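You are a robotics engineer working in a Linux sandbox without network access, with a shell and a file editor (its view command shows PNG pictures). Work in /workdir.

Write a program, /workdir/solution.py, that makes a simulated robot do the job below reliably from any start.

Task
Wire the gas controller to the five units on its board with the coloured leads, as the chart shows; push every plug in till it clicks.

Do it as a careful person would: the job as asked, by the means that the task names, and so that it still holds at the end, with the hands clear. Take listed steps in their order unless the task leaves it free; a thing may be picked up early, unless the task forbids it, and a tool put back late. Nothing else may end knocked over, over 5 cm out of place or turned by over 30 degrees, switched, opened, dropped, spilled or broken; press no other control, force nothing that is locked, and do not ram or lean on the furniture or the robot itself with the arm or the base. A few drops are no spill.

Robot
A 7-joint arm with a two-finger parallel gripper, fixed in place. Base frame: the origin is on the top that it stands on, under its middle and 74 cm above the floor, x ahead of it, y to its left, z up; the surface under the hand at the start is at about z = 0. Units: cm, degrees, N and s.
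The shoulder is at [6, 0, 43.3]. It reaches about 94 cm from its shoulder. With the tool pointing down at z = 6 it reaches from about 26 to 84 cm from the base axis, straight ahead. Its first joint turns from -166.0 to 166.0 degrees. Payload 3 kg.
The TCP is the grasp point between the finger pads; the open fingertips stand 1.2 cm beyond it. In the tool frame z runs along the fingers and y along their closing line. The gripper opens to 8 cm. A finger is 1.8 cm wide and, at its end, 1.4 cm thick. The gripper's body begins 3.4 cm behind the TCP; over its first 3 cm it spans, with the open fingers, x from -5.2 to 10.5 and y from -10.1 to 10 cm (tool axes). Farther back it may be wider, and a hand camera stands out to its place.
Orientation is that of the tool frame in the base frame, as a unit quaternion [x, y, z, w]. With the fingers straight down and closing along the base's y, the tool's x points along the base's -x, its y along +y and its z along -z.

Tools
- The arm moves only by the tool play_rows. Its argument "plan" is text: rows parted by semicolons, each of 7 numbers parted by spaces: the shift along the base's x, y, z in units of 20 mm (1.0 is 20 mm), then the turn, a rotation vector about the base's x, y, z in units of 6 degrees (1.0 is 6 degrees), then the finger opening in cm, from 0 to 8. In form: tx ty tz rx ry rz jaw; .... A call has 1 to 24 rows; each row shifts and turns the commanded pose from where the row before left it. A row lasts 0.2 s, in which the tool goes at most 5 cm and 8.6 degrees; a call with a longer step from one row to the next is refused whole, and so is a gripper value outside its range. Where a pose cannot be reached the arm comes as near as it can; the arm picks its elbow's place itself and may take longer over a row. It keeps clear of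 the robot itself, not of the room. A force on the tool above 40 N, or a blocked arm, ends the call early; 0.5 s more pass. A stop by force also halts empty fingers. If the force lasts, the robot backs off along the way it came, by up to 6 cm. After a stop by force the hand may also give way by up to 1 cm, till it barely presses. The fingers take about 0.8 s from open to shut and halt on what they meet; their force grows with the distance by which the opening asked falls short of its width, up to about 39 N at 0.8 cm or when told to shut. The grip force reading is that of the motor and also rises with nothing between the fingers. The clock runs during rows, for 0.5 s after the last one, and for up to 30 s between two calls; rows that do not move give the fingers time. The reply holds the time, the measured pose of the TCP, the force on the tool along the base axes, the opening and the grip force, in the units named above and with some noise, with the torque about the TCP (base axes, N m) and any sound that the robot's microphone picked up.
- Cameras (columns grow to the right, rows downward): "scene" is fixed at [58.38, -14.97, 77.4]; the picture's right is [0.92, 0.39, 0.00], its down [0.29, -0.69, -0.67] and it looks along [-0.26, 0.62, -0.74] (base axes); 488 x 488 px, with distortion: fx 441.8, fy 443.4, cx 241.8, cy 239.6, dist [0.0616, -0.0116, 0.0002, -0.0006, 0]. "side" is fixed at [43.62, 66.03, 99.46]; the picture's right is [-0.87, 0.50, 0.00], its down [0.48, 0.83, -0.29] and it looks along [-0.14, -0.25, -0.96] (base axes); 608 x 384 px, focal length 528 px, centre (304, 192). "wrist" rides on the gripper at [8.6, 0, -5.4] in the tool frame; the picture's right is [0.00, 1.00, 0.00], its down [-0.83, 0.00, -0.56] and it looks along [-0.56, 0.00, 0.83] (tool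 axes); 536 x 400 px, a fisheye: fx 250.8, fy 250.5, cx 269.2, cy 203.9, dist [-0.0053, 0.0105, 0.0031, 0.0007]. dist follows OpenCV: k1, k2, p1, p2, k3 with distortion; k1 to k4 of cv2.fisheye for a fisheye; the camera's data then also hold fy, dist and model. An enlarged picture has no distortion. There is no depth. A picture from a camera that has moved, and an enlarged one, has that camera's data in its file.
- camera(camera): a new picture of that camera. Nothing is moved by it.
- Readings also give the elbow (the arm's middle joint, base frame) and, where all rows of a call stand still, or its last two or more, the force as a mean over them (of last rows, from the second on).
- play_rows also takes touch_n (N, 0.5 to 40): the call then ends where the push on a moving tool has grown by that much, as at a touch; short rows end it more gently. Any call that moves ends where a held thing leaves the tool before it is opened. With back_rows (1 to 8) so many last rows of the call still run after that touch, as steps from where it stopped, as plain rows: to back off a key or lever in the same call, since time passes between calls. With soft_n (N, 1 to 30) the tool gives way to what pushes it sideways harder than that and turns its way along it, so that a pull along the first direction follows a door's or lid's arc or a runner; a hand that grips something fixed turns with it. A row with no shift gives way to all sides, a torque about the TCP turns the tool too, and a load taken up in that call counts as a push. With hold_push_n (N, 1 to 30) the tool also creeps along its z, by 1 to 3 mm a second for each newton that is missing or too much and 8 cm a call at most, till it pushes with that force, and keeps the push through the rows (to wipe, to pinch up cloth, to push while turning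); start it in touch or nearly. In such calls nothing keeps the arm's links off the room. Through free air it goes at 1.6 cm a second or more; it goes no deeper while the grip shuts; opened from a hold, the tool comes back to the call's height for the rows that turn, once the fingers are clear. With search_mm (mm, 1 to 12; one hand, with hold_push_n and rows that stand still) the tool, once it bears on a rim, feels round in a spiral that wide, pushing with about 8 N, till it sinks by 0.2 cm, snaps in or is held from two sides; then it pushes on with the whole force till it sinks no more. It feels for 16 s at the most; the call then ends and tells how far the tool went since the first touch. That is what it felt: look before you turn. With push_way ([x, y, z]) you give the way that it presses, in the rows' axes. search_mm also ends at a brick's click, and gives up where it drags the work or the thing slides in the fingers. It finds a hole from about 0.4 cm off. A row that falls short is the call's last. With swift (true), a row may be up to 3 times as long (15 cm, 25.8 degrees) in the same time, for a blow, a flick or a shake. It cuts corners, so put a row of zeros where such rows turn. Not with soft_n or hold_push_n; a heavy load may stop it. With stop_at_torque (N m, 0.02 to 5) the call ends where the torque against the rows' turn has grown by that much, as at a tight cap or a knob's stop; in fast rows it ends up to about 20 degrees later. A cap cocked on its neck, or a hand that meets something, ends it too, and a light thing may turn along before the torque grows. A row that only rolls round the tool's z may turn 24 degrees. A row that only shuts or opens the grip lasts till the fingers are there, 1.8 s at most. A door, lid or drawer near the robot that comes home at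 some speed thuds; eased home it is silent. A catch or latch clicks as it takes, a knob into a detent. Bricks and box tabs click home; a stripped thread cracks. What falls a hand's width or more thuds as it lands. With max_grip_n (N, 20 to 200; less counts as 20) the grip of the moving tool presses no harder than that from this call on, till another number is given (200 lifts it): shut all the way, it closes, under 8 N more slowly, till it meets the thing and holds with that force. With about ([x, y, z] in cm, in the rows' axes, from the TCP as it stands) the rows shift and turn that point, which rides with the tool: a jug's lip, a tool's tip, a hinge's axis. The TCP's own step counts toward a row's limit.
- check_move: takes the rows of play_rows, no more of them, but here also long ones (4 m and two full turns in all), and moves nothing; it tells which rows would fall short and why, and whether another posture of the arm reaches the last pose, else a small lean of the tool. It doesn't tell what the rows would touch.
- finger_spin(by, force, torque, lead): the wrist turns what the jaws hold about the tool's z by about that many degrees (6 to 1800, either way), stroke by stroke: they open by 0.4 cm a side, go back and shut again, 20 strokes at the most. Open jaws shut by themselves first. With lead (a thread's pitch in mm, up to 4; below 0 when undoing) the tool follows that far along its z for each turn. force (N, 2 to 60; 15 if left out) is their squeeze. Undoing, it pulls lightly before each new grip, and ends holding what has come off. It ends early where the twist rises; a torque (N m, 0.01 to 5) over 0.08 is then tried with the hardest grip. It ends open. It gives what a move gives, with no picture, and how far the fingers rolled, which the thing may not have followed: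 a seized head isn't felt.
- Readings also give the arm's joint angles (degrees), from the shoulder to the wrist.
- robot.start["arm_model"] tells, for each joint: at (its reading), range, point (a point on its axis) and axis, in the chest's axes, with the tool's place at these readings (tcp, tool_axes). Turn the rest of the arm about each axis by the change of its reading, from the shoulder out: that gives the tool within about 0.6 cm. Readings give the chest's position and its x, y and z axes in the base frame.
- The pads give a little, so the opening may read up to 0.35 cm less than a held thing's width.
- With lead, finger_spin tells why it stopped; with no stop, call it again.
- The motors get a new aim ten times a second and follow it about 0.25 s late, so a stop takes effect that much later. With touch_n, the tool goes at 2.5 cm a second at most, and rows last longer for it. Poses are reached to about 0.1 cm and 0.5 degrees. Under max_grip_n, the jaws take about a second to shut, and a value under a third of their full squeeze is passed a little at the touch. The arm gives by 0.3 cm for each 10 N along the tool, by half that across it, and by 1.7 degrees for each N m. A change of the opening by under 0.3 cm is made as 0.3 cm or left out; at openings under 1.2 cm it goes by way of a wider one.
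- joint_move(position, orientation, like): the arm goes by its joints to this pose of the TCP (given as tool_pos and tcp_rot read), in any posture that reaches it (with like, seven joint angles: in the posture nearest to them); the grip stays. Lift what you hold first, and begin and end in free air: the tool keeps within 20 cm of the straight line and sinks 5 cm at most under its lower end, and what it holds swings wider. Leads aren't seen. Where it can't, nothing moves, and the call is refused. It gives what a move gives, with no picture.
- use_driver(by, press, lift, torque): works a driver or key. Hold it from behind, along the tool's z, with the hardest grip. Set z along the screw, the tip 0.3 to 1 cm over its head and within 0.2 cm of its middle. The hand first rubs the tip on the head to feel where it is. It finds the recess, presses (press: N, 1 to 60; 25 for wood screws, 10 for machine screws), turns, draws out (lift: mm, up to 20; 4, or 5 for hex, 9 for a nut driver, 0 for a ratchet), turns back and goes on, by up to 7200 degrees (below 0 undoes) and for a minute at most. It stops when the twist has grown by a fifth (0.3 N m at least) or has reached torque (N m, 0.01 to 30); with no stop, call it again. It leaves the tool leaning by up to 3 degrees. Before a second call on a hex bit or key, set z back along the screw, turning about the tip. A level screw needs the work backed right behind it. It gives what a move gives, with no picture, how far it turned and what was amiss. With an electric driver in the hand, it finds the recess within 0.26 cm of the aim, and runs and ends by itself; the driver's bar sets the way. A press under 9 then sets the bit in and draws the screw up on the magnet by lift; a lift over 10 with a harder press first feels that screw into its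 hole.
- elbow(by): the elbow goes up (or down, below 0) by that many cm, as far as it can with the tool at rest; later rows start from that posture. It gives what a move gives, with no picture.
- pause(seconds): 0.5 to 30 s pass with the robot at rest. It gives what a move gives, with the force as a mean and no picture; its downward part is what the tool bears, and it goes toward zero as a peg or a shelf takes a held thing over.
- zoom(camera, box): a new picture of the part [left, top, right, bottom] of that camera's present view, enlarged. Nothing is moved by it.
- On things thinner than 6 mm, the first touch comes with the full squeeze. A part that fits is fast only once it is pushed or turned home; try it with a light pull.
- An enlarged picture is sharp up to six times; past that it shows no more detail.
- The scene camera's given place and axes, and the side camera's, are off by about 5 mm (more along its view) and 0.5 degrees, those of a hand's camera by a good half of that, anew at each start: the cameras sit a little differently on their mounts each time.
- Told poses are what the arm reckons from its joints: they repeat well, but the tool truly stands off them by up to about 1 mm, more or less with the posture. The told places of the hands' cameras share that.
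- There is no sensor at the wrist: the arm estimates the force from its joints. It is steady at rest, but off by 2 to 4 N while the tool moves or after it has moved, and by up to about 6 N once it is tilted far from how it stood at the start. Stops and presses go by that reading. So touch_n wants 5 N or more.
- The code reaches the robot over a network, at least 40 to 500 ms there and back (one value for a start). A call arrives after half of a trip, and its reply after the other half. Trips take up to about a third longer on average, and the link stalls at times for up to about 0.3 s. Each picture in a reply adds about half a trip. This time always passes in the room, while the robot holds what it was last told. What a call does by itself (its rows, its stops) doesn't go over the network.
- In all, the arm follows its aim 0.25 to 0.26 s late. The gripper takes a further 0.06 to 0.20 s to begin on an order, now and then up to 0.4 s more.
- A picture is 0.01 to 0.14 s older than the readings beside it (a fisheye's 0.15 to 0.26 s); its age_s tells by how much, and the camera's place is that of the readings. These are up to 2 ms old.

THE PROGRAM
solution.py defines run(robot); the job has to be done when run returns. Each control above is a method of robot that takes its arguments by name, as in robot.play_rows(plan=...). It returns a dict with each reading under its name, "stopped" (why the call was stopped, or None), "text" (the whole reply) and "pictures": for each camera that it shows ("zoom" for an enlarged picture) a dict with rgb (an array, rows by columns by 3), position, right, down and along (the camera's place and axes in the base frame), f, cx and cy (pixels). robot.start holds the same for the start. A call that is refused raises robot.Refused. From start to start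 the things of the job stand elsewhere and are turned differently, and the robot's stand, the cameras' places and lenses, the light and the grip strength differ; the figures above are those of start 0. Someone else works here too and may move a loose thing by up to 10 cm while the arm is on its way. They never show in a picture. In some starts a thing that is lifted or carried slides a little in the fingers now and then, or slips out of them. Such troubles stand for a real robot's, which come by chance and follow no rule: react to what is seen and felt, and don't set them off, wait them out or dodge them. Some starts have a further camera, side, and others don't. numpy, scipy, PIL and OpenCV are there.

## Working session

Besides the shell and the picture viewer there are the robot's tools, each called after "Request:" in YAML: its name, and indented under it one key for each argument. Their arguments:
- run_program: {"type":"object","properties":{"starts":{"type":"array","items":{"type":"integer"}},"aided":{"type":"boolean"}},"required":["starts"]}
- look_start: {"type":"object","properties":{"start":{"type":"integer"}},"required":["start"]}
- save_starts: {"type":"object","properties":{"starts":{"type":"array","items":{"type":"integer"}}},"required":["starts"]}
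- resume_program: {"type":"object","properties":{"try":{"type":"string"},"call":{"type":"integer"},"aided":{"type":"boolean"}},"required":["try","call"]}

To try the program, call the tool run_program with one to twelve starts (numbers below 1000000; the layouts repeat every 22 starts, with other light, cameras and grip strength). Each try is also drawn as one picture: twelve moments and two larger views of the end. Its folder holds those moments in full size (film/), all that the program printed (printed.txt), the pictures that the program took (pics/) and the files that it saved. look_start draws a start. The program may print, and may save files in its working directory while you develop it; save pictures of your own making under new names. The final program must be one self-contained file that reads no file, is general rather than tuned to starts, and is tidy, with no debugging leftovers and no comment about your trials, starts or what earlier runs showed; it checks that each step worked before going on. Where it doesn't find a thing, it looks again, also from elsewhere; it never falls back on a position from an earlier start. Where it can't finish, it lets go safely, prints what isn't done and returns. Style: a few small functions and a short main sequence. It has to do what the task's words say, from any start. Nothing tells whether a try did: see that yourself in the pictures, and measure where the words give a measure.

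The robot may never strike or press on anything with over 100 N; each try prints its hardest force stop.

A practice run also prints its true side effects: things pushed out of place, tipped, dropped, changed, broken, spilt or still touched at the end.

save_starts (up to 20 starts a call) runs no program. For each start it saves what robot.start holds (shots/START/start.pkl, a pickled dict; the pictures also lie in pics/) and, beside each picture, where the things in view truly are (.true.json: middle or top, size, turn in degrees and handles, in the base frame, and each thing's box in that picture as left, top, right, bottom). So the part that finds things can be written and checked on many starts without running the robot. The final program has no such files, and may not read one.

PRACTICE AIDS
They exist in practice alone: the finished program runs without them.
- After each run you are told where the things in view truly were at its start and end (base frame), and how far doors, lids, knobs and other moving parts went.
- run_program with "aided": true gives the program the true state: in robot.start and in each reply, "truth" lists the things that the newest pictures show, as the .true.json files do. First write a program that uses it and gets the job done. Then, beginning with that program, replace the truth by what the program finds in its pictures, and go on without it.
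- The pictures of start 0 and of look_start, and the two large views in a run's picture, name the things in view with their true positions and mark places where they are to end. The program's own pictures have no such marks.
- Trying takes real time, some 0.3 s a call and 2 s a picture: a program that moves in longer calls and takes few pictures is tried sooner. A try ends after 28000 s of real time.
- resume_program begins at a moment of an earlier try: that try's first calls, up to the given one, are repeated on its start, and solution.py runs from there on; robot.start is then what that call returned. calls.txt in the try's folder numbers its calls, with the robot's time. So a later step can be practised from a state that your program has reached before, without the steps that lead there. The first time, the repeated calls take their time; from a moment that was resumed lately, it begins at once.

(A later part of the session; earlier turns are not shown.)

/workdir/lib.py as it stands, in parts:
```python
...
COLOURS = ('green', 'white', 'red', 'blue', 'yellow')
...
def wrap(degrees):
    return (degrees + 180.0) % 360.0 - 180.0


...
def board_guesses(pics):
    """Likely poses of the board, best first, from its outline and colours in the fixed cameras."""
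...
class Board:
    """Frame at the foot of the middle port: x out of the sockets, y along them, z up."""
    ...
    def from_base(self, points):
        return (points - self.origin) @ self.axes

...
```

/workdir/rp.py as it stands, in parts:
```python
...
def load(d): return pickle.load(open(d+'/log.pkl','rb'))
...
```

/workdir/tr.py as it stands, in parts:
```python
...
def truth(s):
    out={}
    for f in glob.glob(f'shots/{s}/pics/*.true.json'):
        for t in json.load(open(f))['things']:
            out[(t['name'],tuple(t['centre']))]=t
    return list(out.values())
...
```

```bash
cd /workdir && ls && wc -l src/* && cat src/00_head.py src/10_geo.py src/20_hand.py
```

```text
collect.py
data009.pkl
dev.py
explib.py
lib.py
mm.py
mont.py
ov.py
pics
rp.py
runs
shots
solution.py
src
start0
t_board.py
t_col.py
t_col2.py
t_dim.py
t_plug.py
tr.py
tri.py
v
x1.py
xh.py
   19 src/00_head.py
   40 src/10_geo.py
   98 src/20_hand.py
   31 src/30_area.py
   70 src/35_board.py
  120 src/40_plugs.py
  378 total
"""Wire the gas controller to its five units as the chart shows.

Lengths are in cm and angles in degrees. A pose is a pair (position, rotation matrix).
"""
import itertools

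import cv2
import numpy as np
from scipy import ndimage
from scipy.optimize import least_squares, linear_sum_assignment
from scipy.spatial.transform import Rotation

UP = np.array([0.0, 0.0, 1.0])
BOARD_TOP, UNIT_TOP = 1.2, 5.2
CAMERA_AXES = ('right', 'down', 'along')
SOCKET_Z, SOCKET_SIZE, PORT_PITCH = 3.4, np.array([1.29, 0.9]), 3.2
BODY, NOSE, BOOT = ((0, 0, 0), (1.4, 0.9, 0.8)), ((1.93, 0, 0), (0.53, 0.6, 0.4)), ((-2.9, 0, 0), (1.5, 0.4, 0.4))
COLOURS = ('green', 'white', 'red', 'blue', 'yellow')
ON_TABLE = (1, 1, 0.1, 3, 3, 20)


# ---------------------------------------------------------------- geometry

def turn(axis, degrees):
    return Rotation.from_euler(axis, degrees, degrees=True).as_matrix()


def heading(v):
    return np.degrees(np.arctan2(v[1], v[0]))


def wrap(degrees):
    return (degrees + 180.0) % 360.0 - 180.0


def grid(*axes):
    return np.stack(np.meshgrid(*axes, indexing='ij'), -1).astype(float)


def project(pic, points):
    """Pixels (column, row) of base-frame points in a picture."""
    c = (np.asarray(points, float) - pic['position']) @ np.array([pic['right'], pic['down'], pic['along']]).T
    if pic.get('model') == 'fisheye':
        r = np.hypot(c[..., 0], c[..., 1]) + 1e-9
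        t = np.arctan2(r, c[..., 2])
        scale = t * np.polyval([*pic['dist'][::-1], 1], t * t) / r
    else:
        scale = 1 / np.maximum(c[..., 2], 1e-3)
        if pic.get('model'):
            r2 = np.minimum((c[..., 0] ** 2 + c[..., 1] ** 2) * scale ** 2, 1.0)
            scale = scale * (1 + pic['dist'][0] * r2 + pic['dist'][1] * r2 ** 2)
    return c[..., :2] * scale[..., None] * [pic['f'], pic.get('fy', pic['f'])] + [pic['cx'], pic['cy']]


def sample(pic, points, image=None):
    """What the picture shows at a 2-D array of points; zero outside it."""
    uv = np.clip(project(pic, points), -9, 9999).astype(np.float32)
    image = pic['rgb'] if image is None else image
    return cv2.remap(image.astype(np.float32), uv[..., 0], uv[..., 1], cv2.INTER_LINEAR)


# ---------------------------------------------------------------- the hand

def tool_rotation(angles):
    """Fingers down, camera side toward yaw; roll lifts the side left of that, lean lowers the camera side."""
    return Rotation.from_euler('ZXY', angles, degrees=True).as_matrix() * [1, -1, -1]


class Hand:
    """The robot, with its commanded pose, its last readings and its corrected hand camera."""

    def __init__(self, robot):
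        self.robot, self.now, self.jaw = robot, robot.start, 8.0
        self.lens = robot.start['pictures']['wrist']
        position, rotation = self.pose()
        self.mount = rotation.T @ (self.lens['position'] - position)
        self.mount_axes = np.array([self.lens[k] for k in CAMERA_AXES]) @ rotation
        self.mount_error = np.zeros(6)
        self.shoulder = np.array(robot.start['arm_model']['point'][0])
        self.wrist_range = robot.start['arm_model']['range'][6]
        self.accept_pose()

    def pose(self):
        return np.array(self.now['tool_pos'], float), Rotation.from_quat(self.now['tcp_rot']).as_matrix()

    def force(self):
        return np.array(self.now['ft_force'], float)

    def accept_pose(self):
        self.position, rotation = self.pose()
        self.angles = Rotation.from_matrix(rotation * [1, -1, -1]).as_euler('ZXY', degrees=True)

    def wrist_angle(self, position, yaw):
        """Rough reading of the last joint at a pose, taking the turn that suits the joint's range."""
        swing = wrap(heading(position - self.shoulder) - heading(self.position - self.shoulder))
        middle = np.mean(self.wrist_range)
        angle = middle + wrap(self.now['joint angles'][6] + swing - (yaw - self.angles[0]) - middle)
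        return angle, self.angles[0] + self.now['joint angles'][6] + swing - angle

    def rows(self, poses, step, turn_step):
        """Rows that lead through the poses (position, angles), and the angles that they end at."""
        rows, here, now = [], self.position, self.angles
        for position, angles in poses:
            angles = np.array(angles, float)
            short_way = now[0] + wrap(angles[0] - now[0])
            angles[0] = short_way if abs(short_way - now[0]) < 10 else self.wrist_angle(position, angles[0])[1]
            n = int(np.ceil(max(1, np.linalg.norm(position - here) / step, np.linalg.norm(angles - now) / turn_step)))
            path = [tool_rotation(a) for a in np.linspace(now, angles, n + 1)]
            for a, b in zip(path, path[1:]):
                twist = Rotation.from_matrix(b @ a.T).as_rotvec(degrees=True)
                rows.append(' '.join('%.4f' % v for v in [*(position - here) / n / 2, *twist / 6, self.jaw]))
            here, now = position, angles
        return rows, now

    def can_reach(self, *poses):
        return 'fall short' not in self.robot.check_move(plan='; '.join(self.rows(poses, 30, 30)[0]))['text']

    def go(self, position, angles=None, step=4.0, turn_step=7.5, **options):
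        """Move in a straight line. False if the arm was stopped or fell short."""
        position = np.array(position, float)
        rows, angles = self.rows([(position, self.angles if angles is None else angles)], step, turn_step)
        for part in np.array_split(rows, -(-len(rows) // 24)):
            self.now = self.robot.play_rows(plan='; '.join(part), **options)
            if self.now['stopped'] or 'out of reach' in self.now['text']:
                self.accept_pose()
                return False
        self.position, self.angles = position, angles
        return True

    def grip(self, jaw):
        self.jaw = jaw
        self.go(self.position)
        return self.now['finger_gap']

    def camera_at(self, pose, error):
        shifted = Rotation.from_rotvec(error[3:], degrees=True).apply(self.mount_axes) @ pose[1].T
        return dict(zip(CAMERA_AXES, shifted), position=pose[0] + pose[1] @ (self.mount + error[:3]))

    def corrected(self, pic, error=None):
        """The picture with the camera's place put right by the measured error of its mount."""
        error = self.mount_error if error is None else error
        told, rotation = pic['told'], pic['pose'][1]
        twist = Rotation.from_rotvec(rotation @ error[3:], degrees=True)
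        axes = {k: twist.apply(told[k]) for k in CAMERA_AXES}
        return {**pic, **axes, 'position': told['position'] + rotation @ error[:3]}

    def look(self, at=None, reach=None):
        """A hand-camera picture: the whole view, or enlarged to so many cm around a point."""
        if at is None:
            pic = self.robot.camera(camera='wrist')['pictures']['wrist']
        else:
            view = {**self.lens, **self.camera_at(self.pose(), self.mount_error)}
            half = float(np.clip(view['f'] * np.arctan(reach / np.linalg.norm(at - view['position'])), 45, 150))
            middle = np.clip(project(view, at), half, np.array(view['rgb'].shape[1::-1]) - half)
            box = [int(v) for v in (*(middle - half), *(middle + half))]
            pic = self.robot.zoom(camera='wrist', box=box)['pictures']['zoom']
        return self.corrected({**pic, 'told': pic, 'pose': self.pose()})
```

```bash
cd /workdir && cat src/30_area.py src/35_board.py src/40_plugs.py
```

```text
def board_guesses(pics):
    """Likely poses of the board, best first, from its outline and colours in the fixed cameras."""
    span, near = np.arange(-100.0, 101), grid(np.arange(-40, 41), np.arange(-40, 41))
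    maps = np.zeros((4, len(span), len(span)), np.float32)
    for pic in pics:
        r, g, b = np.log(cv2.blur(pic['rgb'], (3, 3)) + 8.0).transpose(2, 0, 1)
        red = (r - g > 0.2) & (r - g > 1.3 * (g - b))
        if not red.any():
            continue
        wood = (g - b > 0.35) & (r - g > 0.18) & ~red
        grey, light = (abs(r - g) < 0.2) & (abs(g - b) < 0.3), g - np.median(g[red])
        for k, (mask, z) in enumerate([(red, 0), (wood, BOARD_TOP), (grey & (light > 0.2), UNIT_TOP), (light < -0.2, UNIT_TOP)]):
            maps[k] += sample(pic, grid(span, span, [z])[:, :, 0], mask)
    guesses = []
    for yaw in range(-180, 180, 4):
        u, v = (near @ turn('z', yaw)[:2, :2]).transpose(2, 0, 1)
        board = (u > -10) & (u < 0) & (abs(v - 2) < 32)
        front = (u > 1) & (u < 20) & (abs(v - 2) < 34)
        box = board & (u > -8) & (abs(v) < 8)
        units = board & (u > -4) & (abs(v) > 12)
        kernels = [front / front.sum() - board / board.sum(), 2 * board / board.sum(), box / box.sum(), units / units.sum()]
        score = sum(cv2.filter2D(m, -1, k, borderType=cv2.BORDER_CONSTANT) for m, k in zip(maps, kernels))
        i, j = np.unravel_index(score.argmax(), score.shape)
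        guesses.append((score[i, j], np.array([span[i], span[j], 0.0]), yaw))
    best = []
    for score, origin, yaw in sorted(guesses, key=lambda g: -g[0]):
        if all(np.linalg.norm(origin - o) > 12 or abs(wrap(yaw - y)) > 20 for o, y, _ in best):
            best.append((origin, yaw, score))
    return best[:3]


class Board:
    """Frame at the foot of the middle port: x out of the sockets, y along them, z up."""

    def __init__(self, origin, yaw):
        self.origin, self.yaw, self.axes = np.array(origin, float), yaw, turn('z', yaw)
        self.ports, self.units = [], []

    def to_base(self, points):
        return self.origin + np.asarray(points, float) @ self.axes.T

    def from_base(self, points):
        return (points - self.origin) @ self.axes

    def socket(self, y):
        return self.to_base([0, y, SOCKET_Z])


def socket_pixels(pic, board):
    """Pixels and rough board places of the socket-sized dark rectangles with a pale border."""
    cell = 0.03
    middle = board.from_base(pic['position'] + 20 * pic['along'])[1]
    face = board.to_base(grid([0], np.arange(middle - 18, middle + 18, cell), np.arange(-1, 9, cell))[0])
    grey = cv2.GaussianBlur(sample(pic, face).mean(2), (0, 0), 1.5)
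    dark = grey < 0.55 * ndimage.maximum_filter(grey, int(1.5 / cell))
    labels, _ = ndimage.label(ndimage.binary_opening(dark, iterations=2))
    found = []
    for k, box in enumerate(ndimage.find_objects(labels), 1):
        blob = ndimage.binary_fill_holes(labels[box] == k)
        spread = np.argwhere(blob).std(0) * cell * 12 ** 0.5
        if np.abs(np.log(spread / SOCKET_SIZE + 1e-6)).max() > 0.25 or blob.sum() * cell ** 2 < 0.97 * spread.prod():
            continue
        point = face[box][blob].mean(0)
        ray = point - pic['position']
        found.append((project(pic, point), board.from_base(point + ray * (SOCKET_Z - point[2]) / ray[2])))
    return found


def fit_board(hand, pics, board):
    """Fit the row of sockets and the hand camera's mounting error to the pictures. None if they don't show it."""
    seen = [(pic, pixel, place) for pic in pics for pixel, place in socket_pixels(hand.corrected(pic), board)]
    seen = sorted((s for s in seen if abs(s[2][0]) < 4), key=lambda s: s[2][1])
    if len(seen) < 10:
        return None
    places = np.array([s[2] for s in seen])
    which = np.r_[0, np.cumsum(np.diff(places[:, 1]) > 1.6)]
    if which[-1] != 9:
        return None

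    def moved(p):
        return Board(board.to_base([p[6], 0, 0]), board.yaw + p[7])

    def misfit(p):
        errors = [(project(hand.corrected(pic, p[:6]), moved(p).socket(p[8 + k])) - pixel) * 20 / pic['f'] / 0.04
                  for (pic, pixel, _), k in zip(seen, which)]
        return np.r_[np.ravel(errors), p[:3] / 0.25, p[3:6] / 0.25]

    fit = least_squares(misfit, np.r_[np.zeros(8), [places[which == k, 1].mean() for k in range(10)]], loss='soft_l1')
    row = fit.x[8:]
    first = np.argmin([row[k + 4] - row[k] for k in range(6)])
    if abs(row[first + 4] - row[first] - 4 * PORT_PITCH) > 0.4 or np.median(abs(fit.fun)) > 2:
        return None
    hand.mount_error = fit.x[:6]
    ports = row[first:first + 5]
    board = Board(moved(fit.x).to_base([0, ports.mean(), 0]), board.yaw + fit.x[7])
    board.ports = list(PORT_PITCH * np.arange(-2, 3))
    board.units = [y - ports.mean() for y in row if y not in ports]
    board.dbg = fit, np.bincount(which)
    return board


# ---------------------------------------------------------------- the leads

def table_colour(pics):
    logs = np.concatenate([np.log(pic['rgb'][::3, ::3].reshape(-1, 3) + 6.0) for pic in pics])
    r, g, b = logs.T
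    return np.median(logs[(r - g > 0.15) & (r - g > 1.3 * (g - b)) & (r - g < 0.8)], 0)


def paint(pic, table):
    """Add to the picture, for each lead colour and for black, how much each pixel looks like it (0 to 1)."""
    r, g, b = (np.log(cv2.GaussianBlur(pic['rgb'].astype(np.float32), (0, 0), 0.5 + pic['f'] / 2000) + 6) - table).transpose(2, 0, 1)
    warm, sallow, light = r - g, g - b, (r + g + b) / 3
    tests = {'green': [(-warm - 0.35) / 0.4, (sallow + 0.2) / 0.25],
             'blue': [(-warm - 0.2) / 0.35, (-sallow - 0.2) / 0.3],
             'red': [(warm - 0.15) / 0.35, (0.6 - sallow) / 0.3],
             'yellow': [(sallow - 0.35) / 0.35, (warm + 0.6) / 0.2],
             'white': [(-warm - 0.06) / 0.18, (light + 0.35) / 0.7, (warm + 0.6) / 0.15, (0.35 - abs(sallow)) / 0.15],
             'black': [(-light - 0.1) / 0.4, (-warm - 0.02) / 0.15, (warm + 0.6) / 0.15, (0.4 - abs(sallow)) / 0.15]}
    return {**pic, **{name: np.clip(np.min(t, 0), 0, 1).astype(np.float32) for name, t in tests.items()}}


def hidden(eye, points, box):
    """Whether a box (middle, half sizes) lies between the eye and each point."""
    with np.errstate(divide='ignore', invalid='ignore'):
        cuts = np.array([(np.add(box[0], sign * np.array(box[1])) - eye) / (points - eye) for sign in (-1, 1)])
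    enter, leave = cuts.min(0).max(-1), cuts.max(0).min(-1)
    return (enter < leave) & (enter < 1) & (leave > 0)


def outline(pic, pose, part, rounding, others):
    """Visible points on the outline of a part of the plug, and the outward directions there."""
    corners = grid(*[(-h, h) for h in np.array(part[1]) - rounding]).reshape(-1, 3)
    eye = (pic['position'] - pose[0]) @ pose[1]
    pixels = project(pic, pose[0] + (corners + part[0]) @ pose[1].T).astype(np.float32)
    ring = corners[cv2.convexHull(pixels, returnPoints=False).ravel()]
    points, normals = [], []
    for a, b in zip(ring, np.roll(ring, 1, 0)):
        out = np.cross(b - a, a + part[0] - eye)
        out *= np.sign(out @ a) / np.linalg.norm(out)
        for t in np.linspace(0.04, 0.96, int(3 + 6 * np.linalg.norm(b - a))):
            points.append(part[0] + a + t * (b - a) + rounding * out)
            normals.append(out)
    points, normals = np.array(points), np.array(normals)
    free = ~np.any([hidden(eye, points, (c, np.add(half, 0.06))) for c, half in others], 0)
    return points[free], normals[free]


def find_edges(pic, colour, pose, reach):
    """For each outline point: it, its outward direction, the nearest edge in the picture and that edge's strength."""
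    steps, found = np.linspace(-reach, reach, 41), []
    for name, part, rounding, others in ((colour, BODY, 0.12, [NOSE, BOOT]), ('black', NOSE, 0.05, [BODY])):
        points, normals = outline(pic, pose, part, rounding, others)
        if len(points):
            normals = normals @ pose[1].T
            rays = (pose[0] + points @ pose[1].T)[:, None] + steps[:, None] * normals[:, None]
            drop = -ndimage.gaussian_filter1d(sample(pic, rays, pic[name]), 1 + 0.6 / reach, order=1, mode='nearest')
            best = (drop * np.exp(-(steps / reach) ** 2)).argmax(1)
            strength = np.clip(np.maximum(drop, 0).sum(1) * 2, 0, 1) * (abs(steps[best]) < 0.9 * reach)
            found.append((points, normals, rays[np.arange(len(best)), best], strength))
    return found


def fit_plug(pics, colour, pose, slack):
    """The plug's pose from its outline, and the share of the outline that fits.

    slack: the likely shifts along and turns about the plug's own axes (x is toward its nose).
    """
    def moved(p):
        shift, twist = np.split(p * slack, 2)
        return pose[0] + pose[1] @ shift, pose[1] @ Rotation.from_rotvec(twist, degrees=True).as_matrix()

    def gaps(p):
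        place, axes = moved(p)
        return ((place + points @ axes.T - edges) * normals).sum(1)

    def misfit(p):
        d, scale = gaps(p) * strength, reach / 4
        return np.r_[np.sign(d) * np.sqrt(np.log1p((d / scale) ** 2)) * scale / 0.08, p]

    p = np.zeros(6)
    for reach in (0.6, 0.45, 0.3, 0.2, 0.13):
        found = [part for pic in pics for part in find_edges(pic, colour, moved(p), reach)]
        points, normals, edges, strength = (np.concatenate(x) for x in zip(*found))
        p = least_squares(misfit, p, method='lm').x
    fit_plug.dbg = points, normals, gaps(p), strength
    return moved(p), np.mean((strength > 0.5) & (abs(gaps(p)) < 0.08))


def plug_evidence(pic, colour, places, yaws):
    """How well a plug lying at each place with its nose toward each yaw explains the picture."""
    def seen(name, *axes):
        spots = grid(*axes).reshape(-1, 3)
        points = places[:, None, None] + np.array([spots @ turn('z', yaw).T for yaw in yaws])
        return sample(pic, points.reshape(-1, len(spots), 3), pic[name]).reshape(len(places), len(yaws), -1)

    body = seen(colour, [-1.1, -0.4, 0.4, 1.1], [-0.7, 0, 0.7], [0.75, 0]).mean(2)
    beside = seen(colour, [-1, 0, 1], [-1.3, 1.3], [-0.4, 0.6]).mean(2)
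    ends = seen('black', [-1.8, 1.7, 2.1], [-0.2, 0.2], [0.3]).mean(2) + seen('black', [2.0], [-0.45, 0.45], [0.3]).mean(2)
    cord = seen(colour, [-2.6, -3.2], np.arange(-0.6, 0.7, 0.2), [-0.1])
    ahead = seen(colour, [2.6, 3.2], np.arange(-0.6, 0.7, 0.2), [-0.1])
    return body * (2 - beside + 0.5 * ends + 0.5 * (cord.max(2) - ahead.max(2))) / 2.5


def spot_plugs(pic, colour, area):
    """Plugs of a colour on the table within a grid of points: (evidence, pose), best first."""
    cell = np.linalg.norm(area[0, 1] - area[0, 0])
    fill = ndimage.uniform_filter(sample(pic, area, pic[colour]), int(1.7 / cell) | 1)
    fill = ndimage.gaussian_filter(fill, 0.4 / cell)
    peaks = np.argwhere((fill == ndimage.maximum_filter(fill, int(2.5 / cell))) & (fill > 0.42))
    yaws, found = np.arange(0, 360, 10), []
    for peak in sorted(map(tuple, peaks), key=lambda peak: -fill[peak])[:6]:
        places = area[peak] + grid(*[np.arange(-0.6, 0.7, 0.2)] * 2, [0]).reshape(-1, 3)
        score = plug_evidence(pic, colour, places, yaws)
        i, j = np.unravel_index(score.argmax(), score.shape)
        if score[i, j] > 0.5:
            pose, match = fit_plug([pic], colour, (places[i], turn('z', yaws[j])), ON_TABLE)
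            found.append((score[i, j] * match, pose))
    return sorted(found, key=lambda f: -f[0])
```

```bash
cd /workdir && cat dev.py rp.py xh.py collect.py x1.py mont.py mm.py; cat t_dim.py | head -60
```

```text
# ---- development recorder
import pickle, traceback
class Rec:
    def __init__(s, robot):
        s.r=robot; s.start=robot.start; s.Refused=robot.Refused; s.log=[('start',{},s.slim(robot.start))]; s.notes=[]
    def slim(s,rep):
        rep=dict(rep); rep['pictures']={c:{**p,'rgb':cv2.imencode('.png',np.ascontiguousarray(p['rgb']))[1]} for c,p in rep.get('pictures',{}).items()}; return rep
    def __getattr__(s,name):
        def call(**k):
            rep=getattr(s.r,name)(**k); s.log.append((name,k,s.slim(rep))); return rep
        return call
_run=run
def run(robot):
    rec=Rec(robot)
    try: _run(rec)
    except Exception: traceback.print_exc(); print(traceback.format_exc())
    finally: pickle.dump(rec.log,open('log.pkl','wb'))
import pickle,cv2,numpy as np
def fat(rep):
    rep=dict(rep); rep['pictures']={c:{**p,'rgb':cv2.imdecode(p['rgb'],1)} for c,p in rep.get('pictures',{}).items()}; return rep
def load(d): return pickle.load(open(d+'/log.pkl','rb'))
def pics(d):
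    "all hand pictures of a run, with tool pose and truth"
    from scipy.spatial.transform import Rotation
    out=[];now=None
    for i,(n,k,rep) in enumerate(load(d)):
        if 'tool_pos' in rep: now=rep
        if n=='start': continue
        for c,p in fat(rep)['pictures'].items():
            if c in('wrist','zoom'):
                out.append({**p,'told':p,'pose':(np.array(now['tool_pos'],float),Rotation.from_quat(now['tcp_rot']).as_matrix()),'truth':rep.get('truth'),'call':i,'kind':c,'gap':now['finger_gap']})
    return out
class Replay:
    class Refused(Exception): pass
    def __init__(s,d): s.log=load(d); s.start=fat(s.log[0][2]); s.i=0
    def __getattr__(s,name):
        def call(**k):
            s.i+=1
            if s.i>=len(s.log) or s.log[s.i][0]!=name: raise KeyboardInterrupt('replay diverged at %d'%s.i)
            return fat(s.log[s.i][2])
        return call

def brief(tag,r):
    print(tag,r['time'],r['tool_pos'],'F',r['ft_force'],'gap',r['finger_gap'],'j7',r['joint angles'][6],r['stopped'] or '',r.get('heard',''),[l for l in r['text'].split('\n') if 'reach' in l or 'search' in l or 'felt' in l or 'sank' in l])
def tp(robot,col,near,show=''):
    T=[t for c in('wrist','side','scene') for t in robot.camera(camera=c)['truth'] if t['name']==col+' plug']
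    t=min(T,key=lambda t:np.linalg.norm(np.array(t['centre'][:2])-near[:2])); print('   truth',show,col,t['centre'],t['yaw'],t['tilt'],t['foot_top_z'])
    R=turn('z',t['yaw']+90); return np.array(t['centre'])-0.33*R[:,0],R

def run(robot):
    h=Hand(robot)
    o,yaw,_=board_guesses([p for c,p in robot.start['pictures'].items() if c!='wrist'])[0]
    B=lambda *p:o+turn('z',yaw)@np.array(p,float)
    def go(*a,**k):
        if not h.go(*a,**k): print('FAIL',a,h.now['text'])
    go([*h.position[:2],36]); go(B(12,0,36),(yaw,0,0))
    go(B(12,2,22),(yaw,0,35)); h.look(B(-22,4,13),24)
    for v,u,z,dy,lean in((0,6,11,0,10),(-22,6,11,0,10),(-12,7,13,-40,0),(12,7,13,35,0),(23,6,11,0,10),(0,0,16,0,-10)):
        p=B(u,v+np.tan(np.radians(dy))*u,z); go(p,(yaw+dy,0,lean)); h.look(B(0,v,3.4),11.5)
    T={}
    for v in(24,0,-24):
        go(B(9,v,20),(yaw,0,0)); p=h.look()
    for c in ('scene','side'):
        for t in robot.camera(camera=c).get('truth',[]) if c in robot.start['pictures'] else []: T[tuple(t['centre'])]=t
    P=sorted([t for t in T.values() if 'plug' in t['name']],key=lambda t:t['centre'][0]+t['centre'][1])
    for t in P[1:9]:
        c=np.array(t['centre']); y=yaw-90+np.random.uniform(-15,15)
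        if h.can_reach((c+[0,0,7],(y,0,0))):
            go(c+[0,0,7],(y,0,0)); h.look(c,4)
def run(robot):
    h=Hand(robot)
    def go(*a,tag=None,**k):
        ok=h.go(*a,**k)
        if not ok or tag: brief(tag or 'FAIL',h.now)
    go([*h.position[:2],36]); go([32,50,20],(0,0,0)); h.grip(0)
    # press-drag sideways
    P,R=tp(robot,'blue',np.array([23,64])); ang=(0,0,15); low=1.2*np.cos(.26)+.9*np.sin(.26)
    go(P+[0,0,8],ang); go([P[0]-.55,P[1],1.6+low+.2],ang); go(h.position-[0,0,.35],tag='press'); go(h.position+[4,0,0],step=.5,tag='drag'); go(h.position+[0,0,6]); tp(robot,'blue',P,'press-drag side')
    # press-drag along
    P,R=tp(robot,'white',np.array([33,53])); ang=(-105,0,0)
    go(P+[0,0,8],ang); go([P[0],P[1],3.0],ang); go(h.position-[0,0,.35],tag='press'); go(h.position+4*R[:,0],step=.5,tag='drag'); go(h.position+[0,0,6]); tp(robot,'white',P,'press-drag along')
    # scoop
    P,R=tp(robot,'green',np.array([44,57])); ang=(heading(R[:,0])+180,0,0); s=R[:,1]
    go(P-2.6*s+[0,0,8],ang); go(P-2.6*s+[0,0,1.0],ang); go(h.position+.4*s); go(h.position+2*s+[0,0,1.6],step=.3,tag='scoop'); go(h.position+[0,0,6]); tp(robot,'green',P,'scoop')
    # roll and drop
    h.grip(3.2); P,R=tp(robot,'yellow',np.array([38,66])); y=heading(R[:,0])+180
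    go(P+[0,0,8],(y,0,0)); go(P+[0,0,1]); print(h.grip(0)); go(P+[0,0,7.5]); go(P+[0,0,7.2],(y,-60,0),tag='rolled'); h.look(); h.grip(4); h.look(); go(h.position-tool_rotation(h.angles)[:,2]*4,step=1); go(P+[0,0,12],(y,0,0)); tp(robot,'yellow',P,'drop'); h.look(P,7)
    tp(robot,'yellow',np.array([36,18]),'other end')
import sys,pickle,cv2,numpy as np
def mont(imgs,cols,out,scale=1):
    h=max(i.shape[0] for i in imgs); w=max(i.shape[1] for i in imgs)
    rows=(len(imgs)+cols-1)//cols
    M=np.zeros((rows*h,cols*w,3),np.uint8)
    for k,i in enumerate(imgs):
        M[k//cols*h:k//cols*h+i.shape[0],k%cols*w:k%cols*w+i.shape[1]]=i
    if scale!=1: M=cv2.resize(M,None,fx=scale,fy=scale,interpolation=cv2.INTER_AREA if scale<1 else cv2.INTER_CUBIC)
    cv2.imwrite(out,M[:,:,::-1])
if __name__=='__main__':
    cam=sys.argv[1]; a,b=int(sys.argv[2]),int(sys.argv[3])
    L=[]
    for s in range(a,b):
        d=pickle.load(open(f'shots/{s}/start.pkl','rb'))
        if cam in d['pictures']:
            im=d['pictures'][cam]['rgb'].copy(); cv2.putText(im,str(s),(5,20),0,0.7,(255,0,255),2); L.append(im)
    mont(L,int(sys.argv[4]),'v/m.png')
import sys,cv2,numpy as np
from mont import mont
# usage: mm.py cols scale files...
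L=[]
for f in sys.argv[3:]:
    im=cv2.imread(f)[:,:,::-1].copy(); cv2.putText(im,f.split('/')[-1][:-4],(5,16),0,0.55,(255,0,255),2); L.append(im)
mont(L,int(sys.argv[1]),'v/m.png',float(sys.argv[2]))
import lib; from lib import *; import pickle
from mont import mont
np.set_printoptions(precision=3,suppress=True,linewidth=200)
def draw(im,pic,pose,c=(255,0,255)):
    for part,r,o in((lib.BODY,.12,[lib.NOSE,lib.BOOT]),(lib.NOSE,.05,[lib.BODY])):
        pts,_=outline(pic,pose,part,r,o)
        for uv in project(pic,pose[0]+pts@pose[1].T): cv2.circle(im,tuple(np.round(uv).astype(int).tolist()),1,c,-1)
if __name__=='__main__':
  data=pickle.load(open('data009.pkl','rb')); S=[]
  for d,o,yaw,U,me,P,T in data:
    tab=table_colour(P[7:10])
    for p in P[10:]:
        t=min(T,key=lambda t:np.linalg.norm(p['pose'][0][:2]-t['centre'][:2]))
        if t['centre'][2]==0.8: S.append((paint(p,tab),t['name'][:-5],(np.array(t['centre']),turn('z',t['yaw']+90))))
  for it in range(4):
    A=[];b=[];ims=[];E=[];M={}
    for p,c,pose0 in S:
        pose,m=fit_plug([p],c,(pose0[0]-0.2*pose0[1][:,0],pose0[1]),np.array(ON_TABLE)); E.append([*((pose[0]-pose0[0])@pose0[1]),m]); M.setdefault(c,[]).append(m)
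        pts,n,g,s=fit_plug.dbg; nl=n@pose[1]; nose=pts[:,0]>lib.BODY[1][0]+0.03; sg=np.sign(pts)*nl
        J=np.c_[sg*~nose[:,None],nl[:,0]*nose*(pts[:,0]>2*lib.NOSE[0][0]-1.3-.1),sg[:,1:]*nose[:,None]]
        Q=np.c_[nl[:,:2],np.cross(pts,nl)[:,2]]; k=(s>.5)&(abs(g)<.12); Q=Q[k]; Pn=np.eye(k.sum())-Q@np.linalg.pinv(Q)
        A.append(Pn@J[k]); b.append(-Pn@g[k]); im=p['rgb'].copy(); draw(im,p,pose); ims.append((m,im))
    x=np.linalg.lstsq(np.vstack(A+[np.eye(6)*1.5]),np.concatenate(b+[np.zeros(6)]),rcond=None)[0]
    tip=lib.NOSE[0][0]+lib.NOSE[1][0]+x[3]; half=np.array(lib.BODY[1])+x[:3]
    lib.BODY=((0,0,0),half); lib.NOSE=(((tip+half[0])/2,0,0),np.r_[(tip-half[0])/2,np.array(lib.NOSE[1][1:])+x[4:]])
    print(lib.BODY,lib.NOSE,np.mean(E,0),np.std(E,0),{c:np.mean(v).round(2) for c,v in M.items()})
  ims.sort(key=lambda x:x[0]); mont([i[1][80:456,100:436] for i in ims[:8]+ims[-2:]],5,'v/m.png',1)
```

```bash
cd /workdir && python mm.py 2 1.2 start0/pics/000_scene.png start0/pics/000_side.png && ls runs runs/009_start0 runs/010_start0 | head -80; nproc; free -g
```

```text
runs:
002_start1
004_start0
005_start0
006_start0
007_start0
008_start0
009_start13
009_start17
009_start18
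009_start20
009_start4
009_start6
009_start8
009_start9
010_start0

runs/010_start0:
calls.txt
film
film.png
log.pkl
pics
printed.txt
solution.py
2
               total        used        free      shared  buff/cache   available
Mem:               3           0           3           0           0           3
Swap:              0           0           0ls: cannot access 'runs/009_start0': No such file or directory
```

View /workdir/v/m.png

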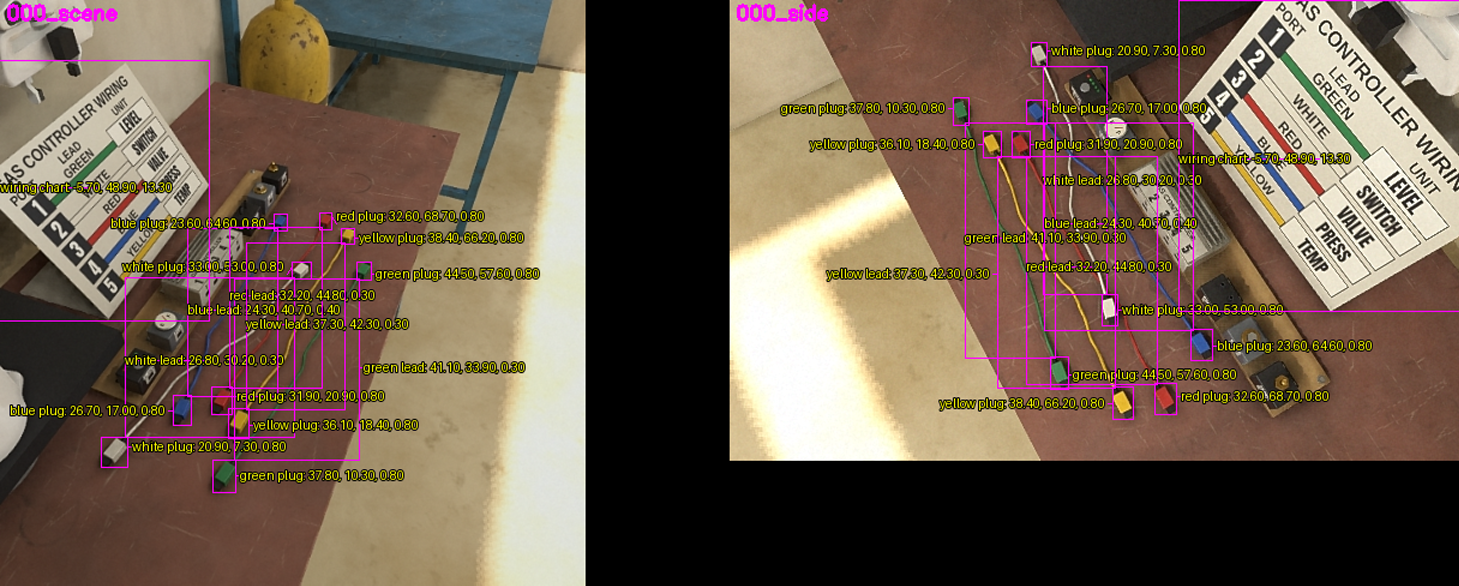

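```bash
cd /workdir && cat tr.py; ls shots/0 shots/0/pics; python - <<'E'
import json,glob,numpy as np,pickle
d=pickle.load(open('shots/0/start.pkl','rb'))
print({k:(v if k not in('pictures','text') else '...') for k,v in d.items()})
E
```

```text
import json,pickle,glob,sys
def truth(s):
    out={}
    for f in glob.glob(f'shots/{s}/pics/*.true.json'):
        for t in json.load(open(f))['things']:
            out[(t['name'],tuple(t['centre']))]=t
    return list(out.values())
if __name__=='__main__':
  for s in range(0,26):
    d=pickle.load(open(f'shots/{s}/start.pkl','rb'))
    T=truth(s)
    ch=([t for t in T if t['name']=='wiring chart']+[dict(centre=None,yaw=None)])[0]
    print(s,d['tool_pos'],d['tcp_rot'],'chest',d['chest position'],'chart',ch['centre'],ch['yaw'],set(t['name'] for t in T if 'plug' not in t['name'] and 'lead' not in t['name'])-{'wiring chart'})
    print('    ',' '.join('%s(%.0f,%.0f,%.1f|%.0f,%.0f)'%(t['name'][0],*t['centre'],t['yaw'],t['tilt']) for t in sorted(T,key=lambda t:(t['name'],t['centre'][1])) if 'plug' in t['name']))
shots/0:
pics
start.pkl

shots/0/pics:
000_scene.json
000_scene.png
000_scene.true.json
000_side.json
000_side.png
000_side.true.json
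000_wrist.json
000_wrist.png
000_wrist.true.json
{'stopped': None, 'text': '...', 'time': 0.0, 'tool_pos': [-7.14, 46.29, 34.76], 'tcp_rot': [0.0, 1.0, 0.0, -0.001], 'ft_force': [0.0, 0.0, 0.0], 'torque': [0.0, 0.0, 0.0], 'finger_gap': 8.0, 'finger_force': 0.1, 'joint angles': [58.0, -7.2, 47.6, 137.5, 7.3, 47.6, 100.4], 'elbow': [1.61, 4.5, 75.4], 'chest position': [-0.01, 0.01, 43.27], 'chest axes': [[1.0, -0.0002, 0.0], [0.0002, 1.0, 0.0], [0.0, 0.0, 1.0]], 'pictures': '...', 'arm_model': {'at': [57.97, -7.24, 47.64, 137.54, 7.32, 47.6, 100.4], 'range': [[-164.0, 164.0], [-99.0, 99.0], [-164.0, 164.0], [6.0, 174.0], [-164.0, 164.0], [-33.0, 179.0], [-209.0, 119.0]], 'point': [[6.0, 0.0, 0.0], [6.0, 0.0, 0.0], [3.89, -3.37, 31.35], [1.65, 4.53, 32.05], [-5.54, 37.65, 12.19], [-5.54, 37.65, 12.19], [-7.14, 46.29, 1.48]], 'axis': [[0.0, 0.0, 1.0], [-0.8478, 0.5304, 0.0], [-0.0668, -0.1068, 0.992], [-0.96, -0.2641, -0.0931], [-0.1343, 0.7258, -0.6746], [-0.9835, -0.181, 0.001], [-0.0009, -0.0007, -1.0]], 'slides': [False, False, False, False, False, False, False], 'tcp': [-7.15, 46.29, -8.52], 'tool_axes': [[-1.0, -0.0005, 0.0009], [-0.0005, 1.0, -0.0007], [-0.0009, -0.0007, -1.0]]}}
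```

```bash
cd /workdir && cat src/* > lib.py && cat > lay.py <<'E'
from lib import *; import pickle; from tr import truth
def layout(s):
    T=truth(s)
    d=pickle.load(open(f'shots/{s}/start.pkl','rb'))
    return d,T
if __name__=='__main__':
  out={}
  for s in range(22):
    d,T=layout(s)
    if s+22<40: T=T+layout(s+22)[1]
    o,yaw,_=board_guesses([p for c,p in d['pictures'].items() if c!='wrist'])[0]
    if abs(yaw)<30: o,yaw=np.array([20.,45,0]),0
    else: o,yaw=np.array([45. if abs(o[0]-45)<2.5 else 50.,-20,0]),-90
    B=Board(o,yaw); P={}
    for t in T:
        if 'plug' in t['name']:
            c=np.array(t['centre']); k=t['name'][:-5]
            if all(np.linalg.norm(c-q[1])>1.5 for q in P.get(k,[])): P.setdefault(k,[]).append((k,c,t['yaw']+90,t['tilt']))
    out[s]=(o,yaw,P)
    print(s,o[:2],yaw,' '.join('%s(%.0f,%.0f|%.0f%s)'%(k[0],*B.from_base(c)[:2],wrap(y-yaw),'' if abs(c[2]-.8)<.01 else ' z%.1f t%.0f'%(c[2],t)) for col in COLOURS for k,c,y,t in sorted(P.get(col,[]),key=lambda q:B.from_base(q[1])[1])))
  pickle.dump(out,open('lay.pkl','wb'))
E
python lay.py
```

```text
0 [20. 45.] 0 g(18,-35|-98) g(24,13|82) w(1,-38|-97) w(13,8|75) r(12,-24|-91) r(13,24|89) b(7,-28|-83) b(4,20|90) y(16,-27|-93) y(18,21|87)
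1 [20. 45.] 0 g(24,-17|-70) g(14,30|103) w(16,-29|-89) w(12,19|102) r(10,-24|-91) r(10,24|90) b(6,-25|-90) b(6,23|90) y(17,-18|-113) y(25,28|92)
2 [20. 45.] 0 g(23,-25|-91) g(24,22|89) w(12,-36|-90) w(12,11|90) r(4,-18|-94) r(4,30|90) b(1,-34|-96) b(6,13|94) y(17,-29|-94) y(20,19|86)
3 [20. 45.] 0 g(23,-38|-87) g(20,10|93) w(14,-29|-89) w(14,19|91) r(10,-18|-91) r(11,30|89) b(4,-24|-91) b(5,24|89) y(17,-22|-94) y(20,26|86)
4 [ 50. -20.] -90 g(24,-31|-89) g(24,16|91) w(3,-17|-81) w(6,30|84) r(4,-23|-99) r(7,24|76) b(-1,-37|-103) b(8,10|70) y(9,-26|-100) y(17,21|81)
5 [20. 45.] 0 g(25,-33|-88) g(23,15|92) w(14,-29|-91) w(15,18|89) r(11,-22|-93) r(13,26|87) b(3,-26|-93) b(6,22|87) y(18,-24|-91) y(19,24|89)
6 [20. 45.] 0 g(26,-20|-78) g(24,28|87) w(7,-32|-62) w(3,13|115 z0.9 t87) r(1,-24|-95) r(10,23|83) b(23,-8|-27) b(5,30|87) y(21,-28|-85) y(19,20|93)
7 [ 50. -20.] -90 g(19,-30|-93) g(23,18|85) w(15,-15|-89) w(14,33|91) r(9,-22|-90) r(9,26|90) b(4,-20|-91) b(4,28|89) y(24,-20|-104) y(16,25|92)
8 [20. 45.] 0 g(5,-25|-134) g(20,18|81) w(15,-35|-87) w(10,13|98) r(10,-15|-91) r(15,32|83) b(3,-23|-94) b(3,24|90) y(20,-17|-93) y(22,30|90)
9 [20. 45.] 0 g(20,-15|-83) g(14,32|97) w(17,-29|-87) w(10,18|105) r(4,-26|-88) r(6,22|81) b(6,-15|-89) b(8,32|90) y(8,-22|-96) y(13,25|84)
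10 [20. 45.] 0 g(16,-34|-97) g(22,14|83) w(7,-33|-92) w(3,14|101) r(9,-21|-93) r(12,27|87) b(3,-23|-87) b(5,24|105) y(19,-26|-97) y(25,22|83)
11 [20. 45.] 0 g(22,-19|-94) g(25,28|80) w(14,-32|-88) w(12,16|90) r(8,-15|-97) r(14,32|80) b(4,-21|-89) b(4,27|91) y(20,-25|-93) y(28,22|68)
12 [20. 45.] 0 g(12,-38|-100) g(19,9|84) w(10,-30|-89) w(15,17|88) r(13,-24|-74) r(16,22|58) b(5,-22|-91) b(5,26|89) y(18,-11|-84) y(7,35|100)
13 [20. 45.] 0 g(21,-29|-98) g(27,19|82) w(14,-36|-93) w(15,11|106) r(10,-15|-88) r(9,33|92) b(5,-24|-91) b(6,24|89) y(11,-27|-80 z0.9 t83) y(19,19|78)
14 [20. 45.] 0 g(27,-24|-86) g(24,24|94) w(10,-34|-95) w(14,14|85) r(8,-25|-94) r(12,23|86) b(5,-25|-90) b(5,23|90) y(20,-28|-88) y(18,19|92)
15 [20. 45.] 0 g(11,-36|-104) g(22,10|76) w(11,-29|-93) w(13,19|88) r(9,-14|-97) r(15,33|84) b(4,-24|-91) b(5,24|89) y(8,-21|-114) y(17,25|82)
16 [20. 45.] 0 g(25,-28|-93) g(27,20|87) w(8,-34|-98) w(15,13|82) r(14,-25|-107) r(9,20|83) b(5,-28|-89) b(4,20|91) y(20,-28|-87) y(17,20|93)
17 [20. 45.] 0 g(27,-31|-87) g(24,17|93) w(19,-35|-81) w(4,8|131 z1.0 t88) r(12,-27|-87) r(11,21|94) b(3,-29|-93) b(5,18|87) y(22,-30|-84) y(17,18|96)
18 [20. 45.] 0 g(23,-24|-94) g(27,24|86) w(14,-28|-92) w(16,20|88) r(9,-20|-88) r(7,28|92) b(2,-14|-176 z0.9 t90) b(5,34|127 z0.9 t90) y(4,-34|-87) y(6,14|83 z1.1 t90)
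19 [20. 45.] 0 g(22,-14|-83) g(14,33|98) w(-0,-37|-103) w(12,9|76) r(12,-23|-89) r(11,25|90) b(6,-29|-77) b(8,17|81) y(19,-23|-89) y(19,24|96)
20 [ 45. -20.] -90 g(20,-14|-94) g(18,33|94) w(10,-29|-94) w(13,19|87) r(3,-17|-110) r(6,30|88) b(5,-23|-90) b(8,20|123 z0.9 t86) y(24,-32|-82) y(17,15|98)
21 [20. 45.] 0 g(23,-24|-97) g(29,23|83) w(14,-39|-78) w(2,7|104) r(10,-16|-92) r(10,32|90) b(5,-32|-88) b(3,16|94) y(7,-30|-114) y(12,17|89)
```

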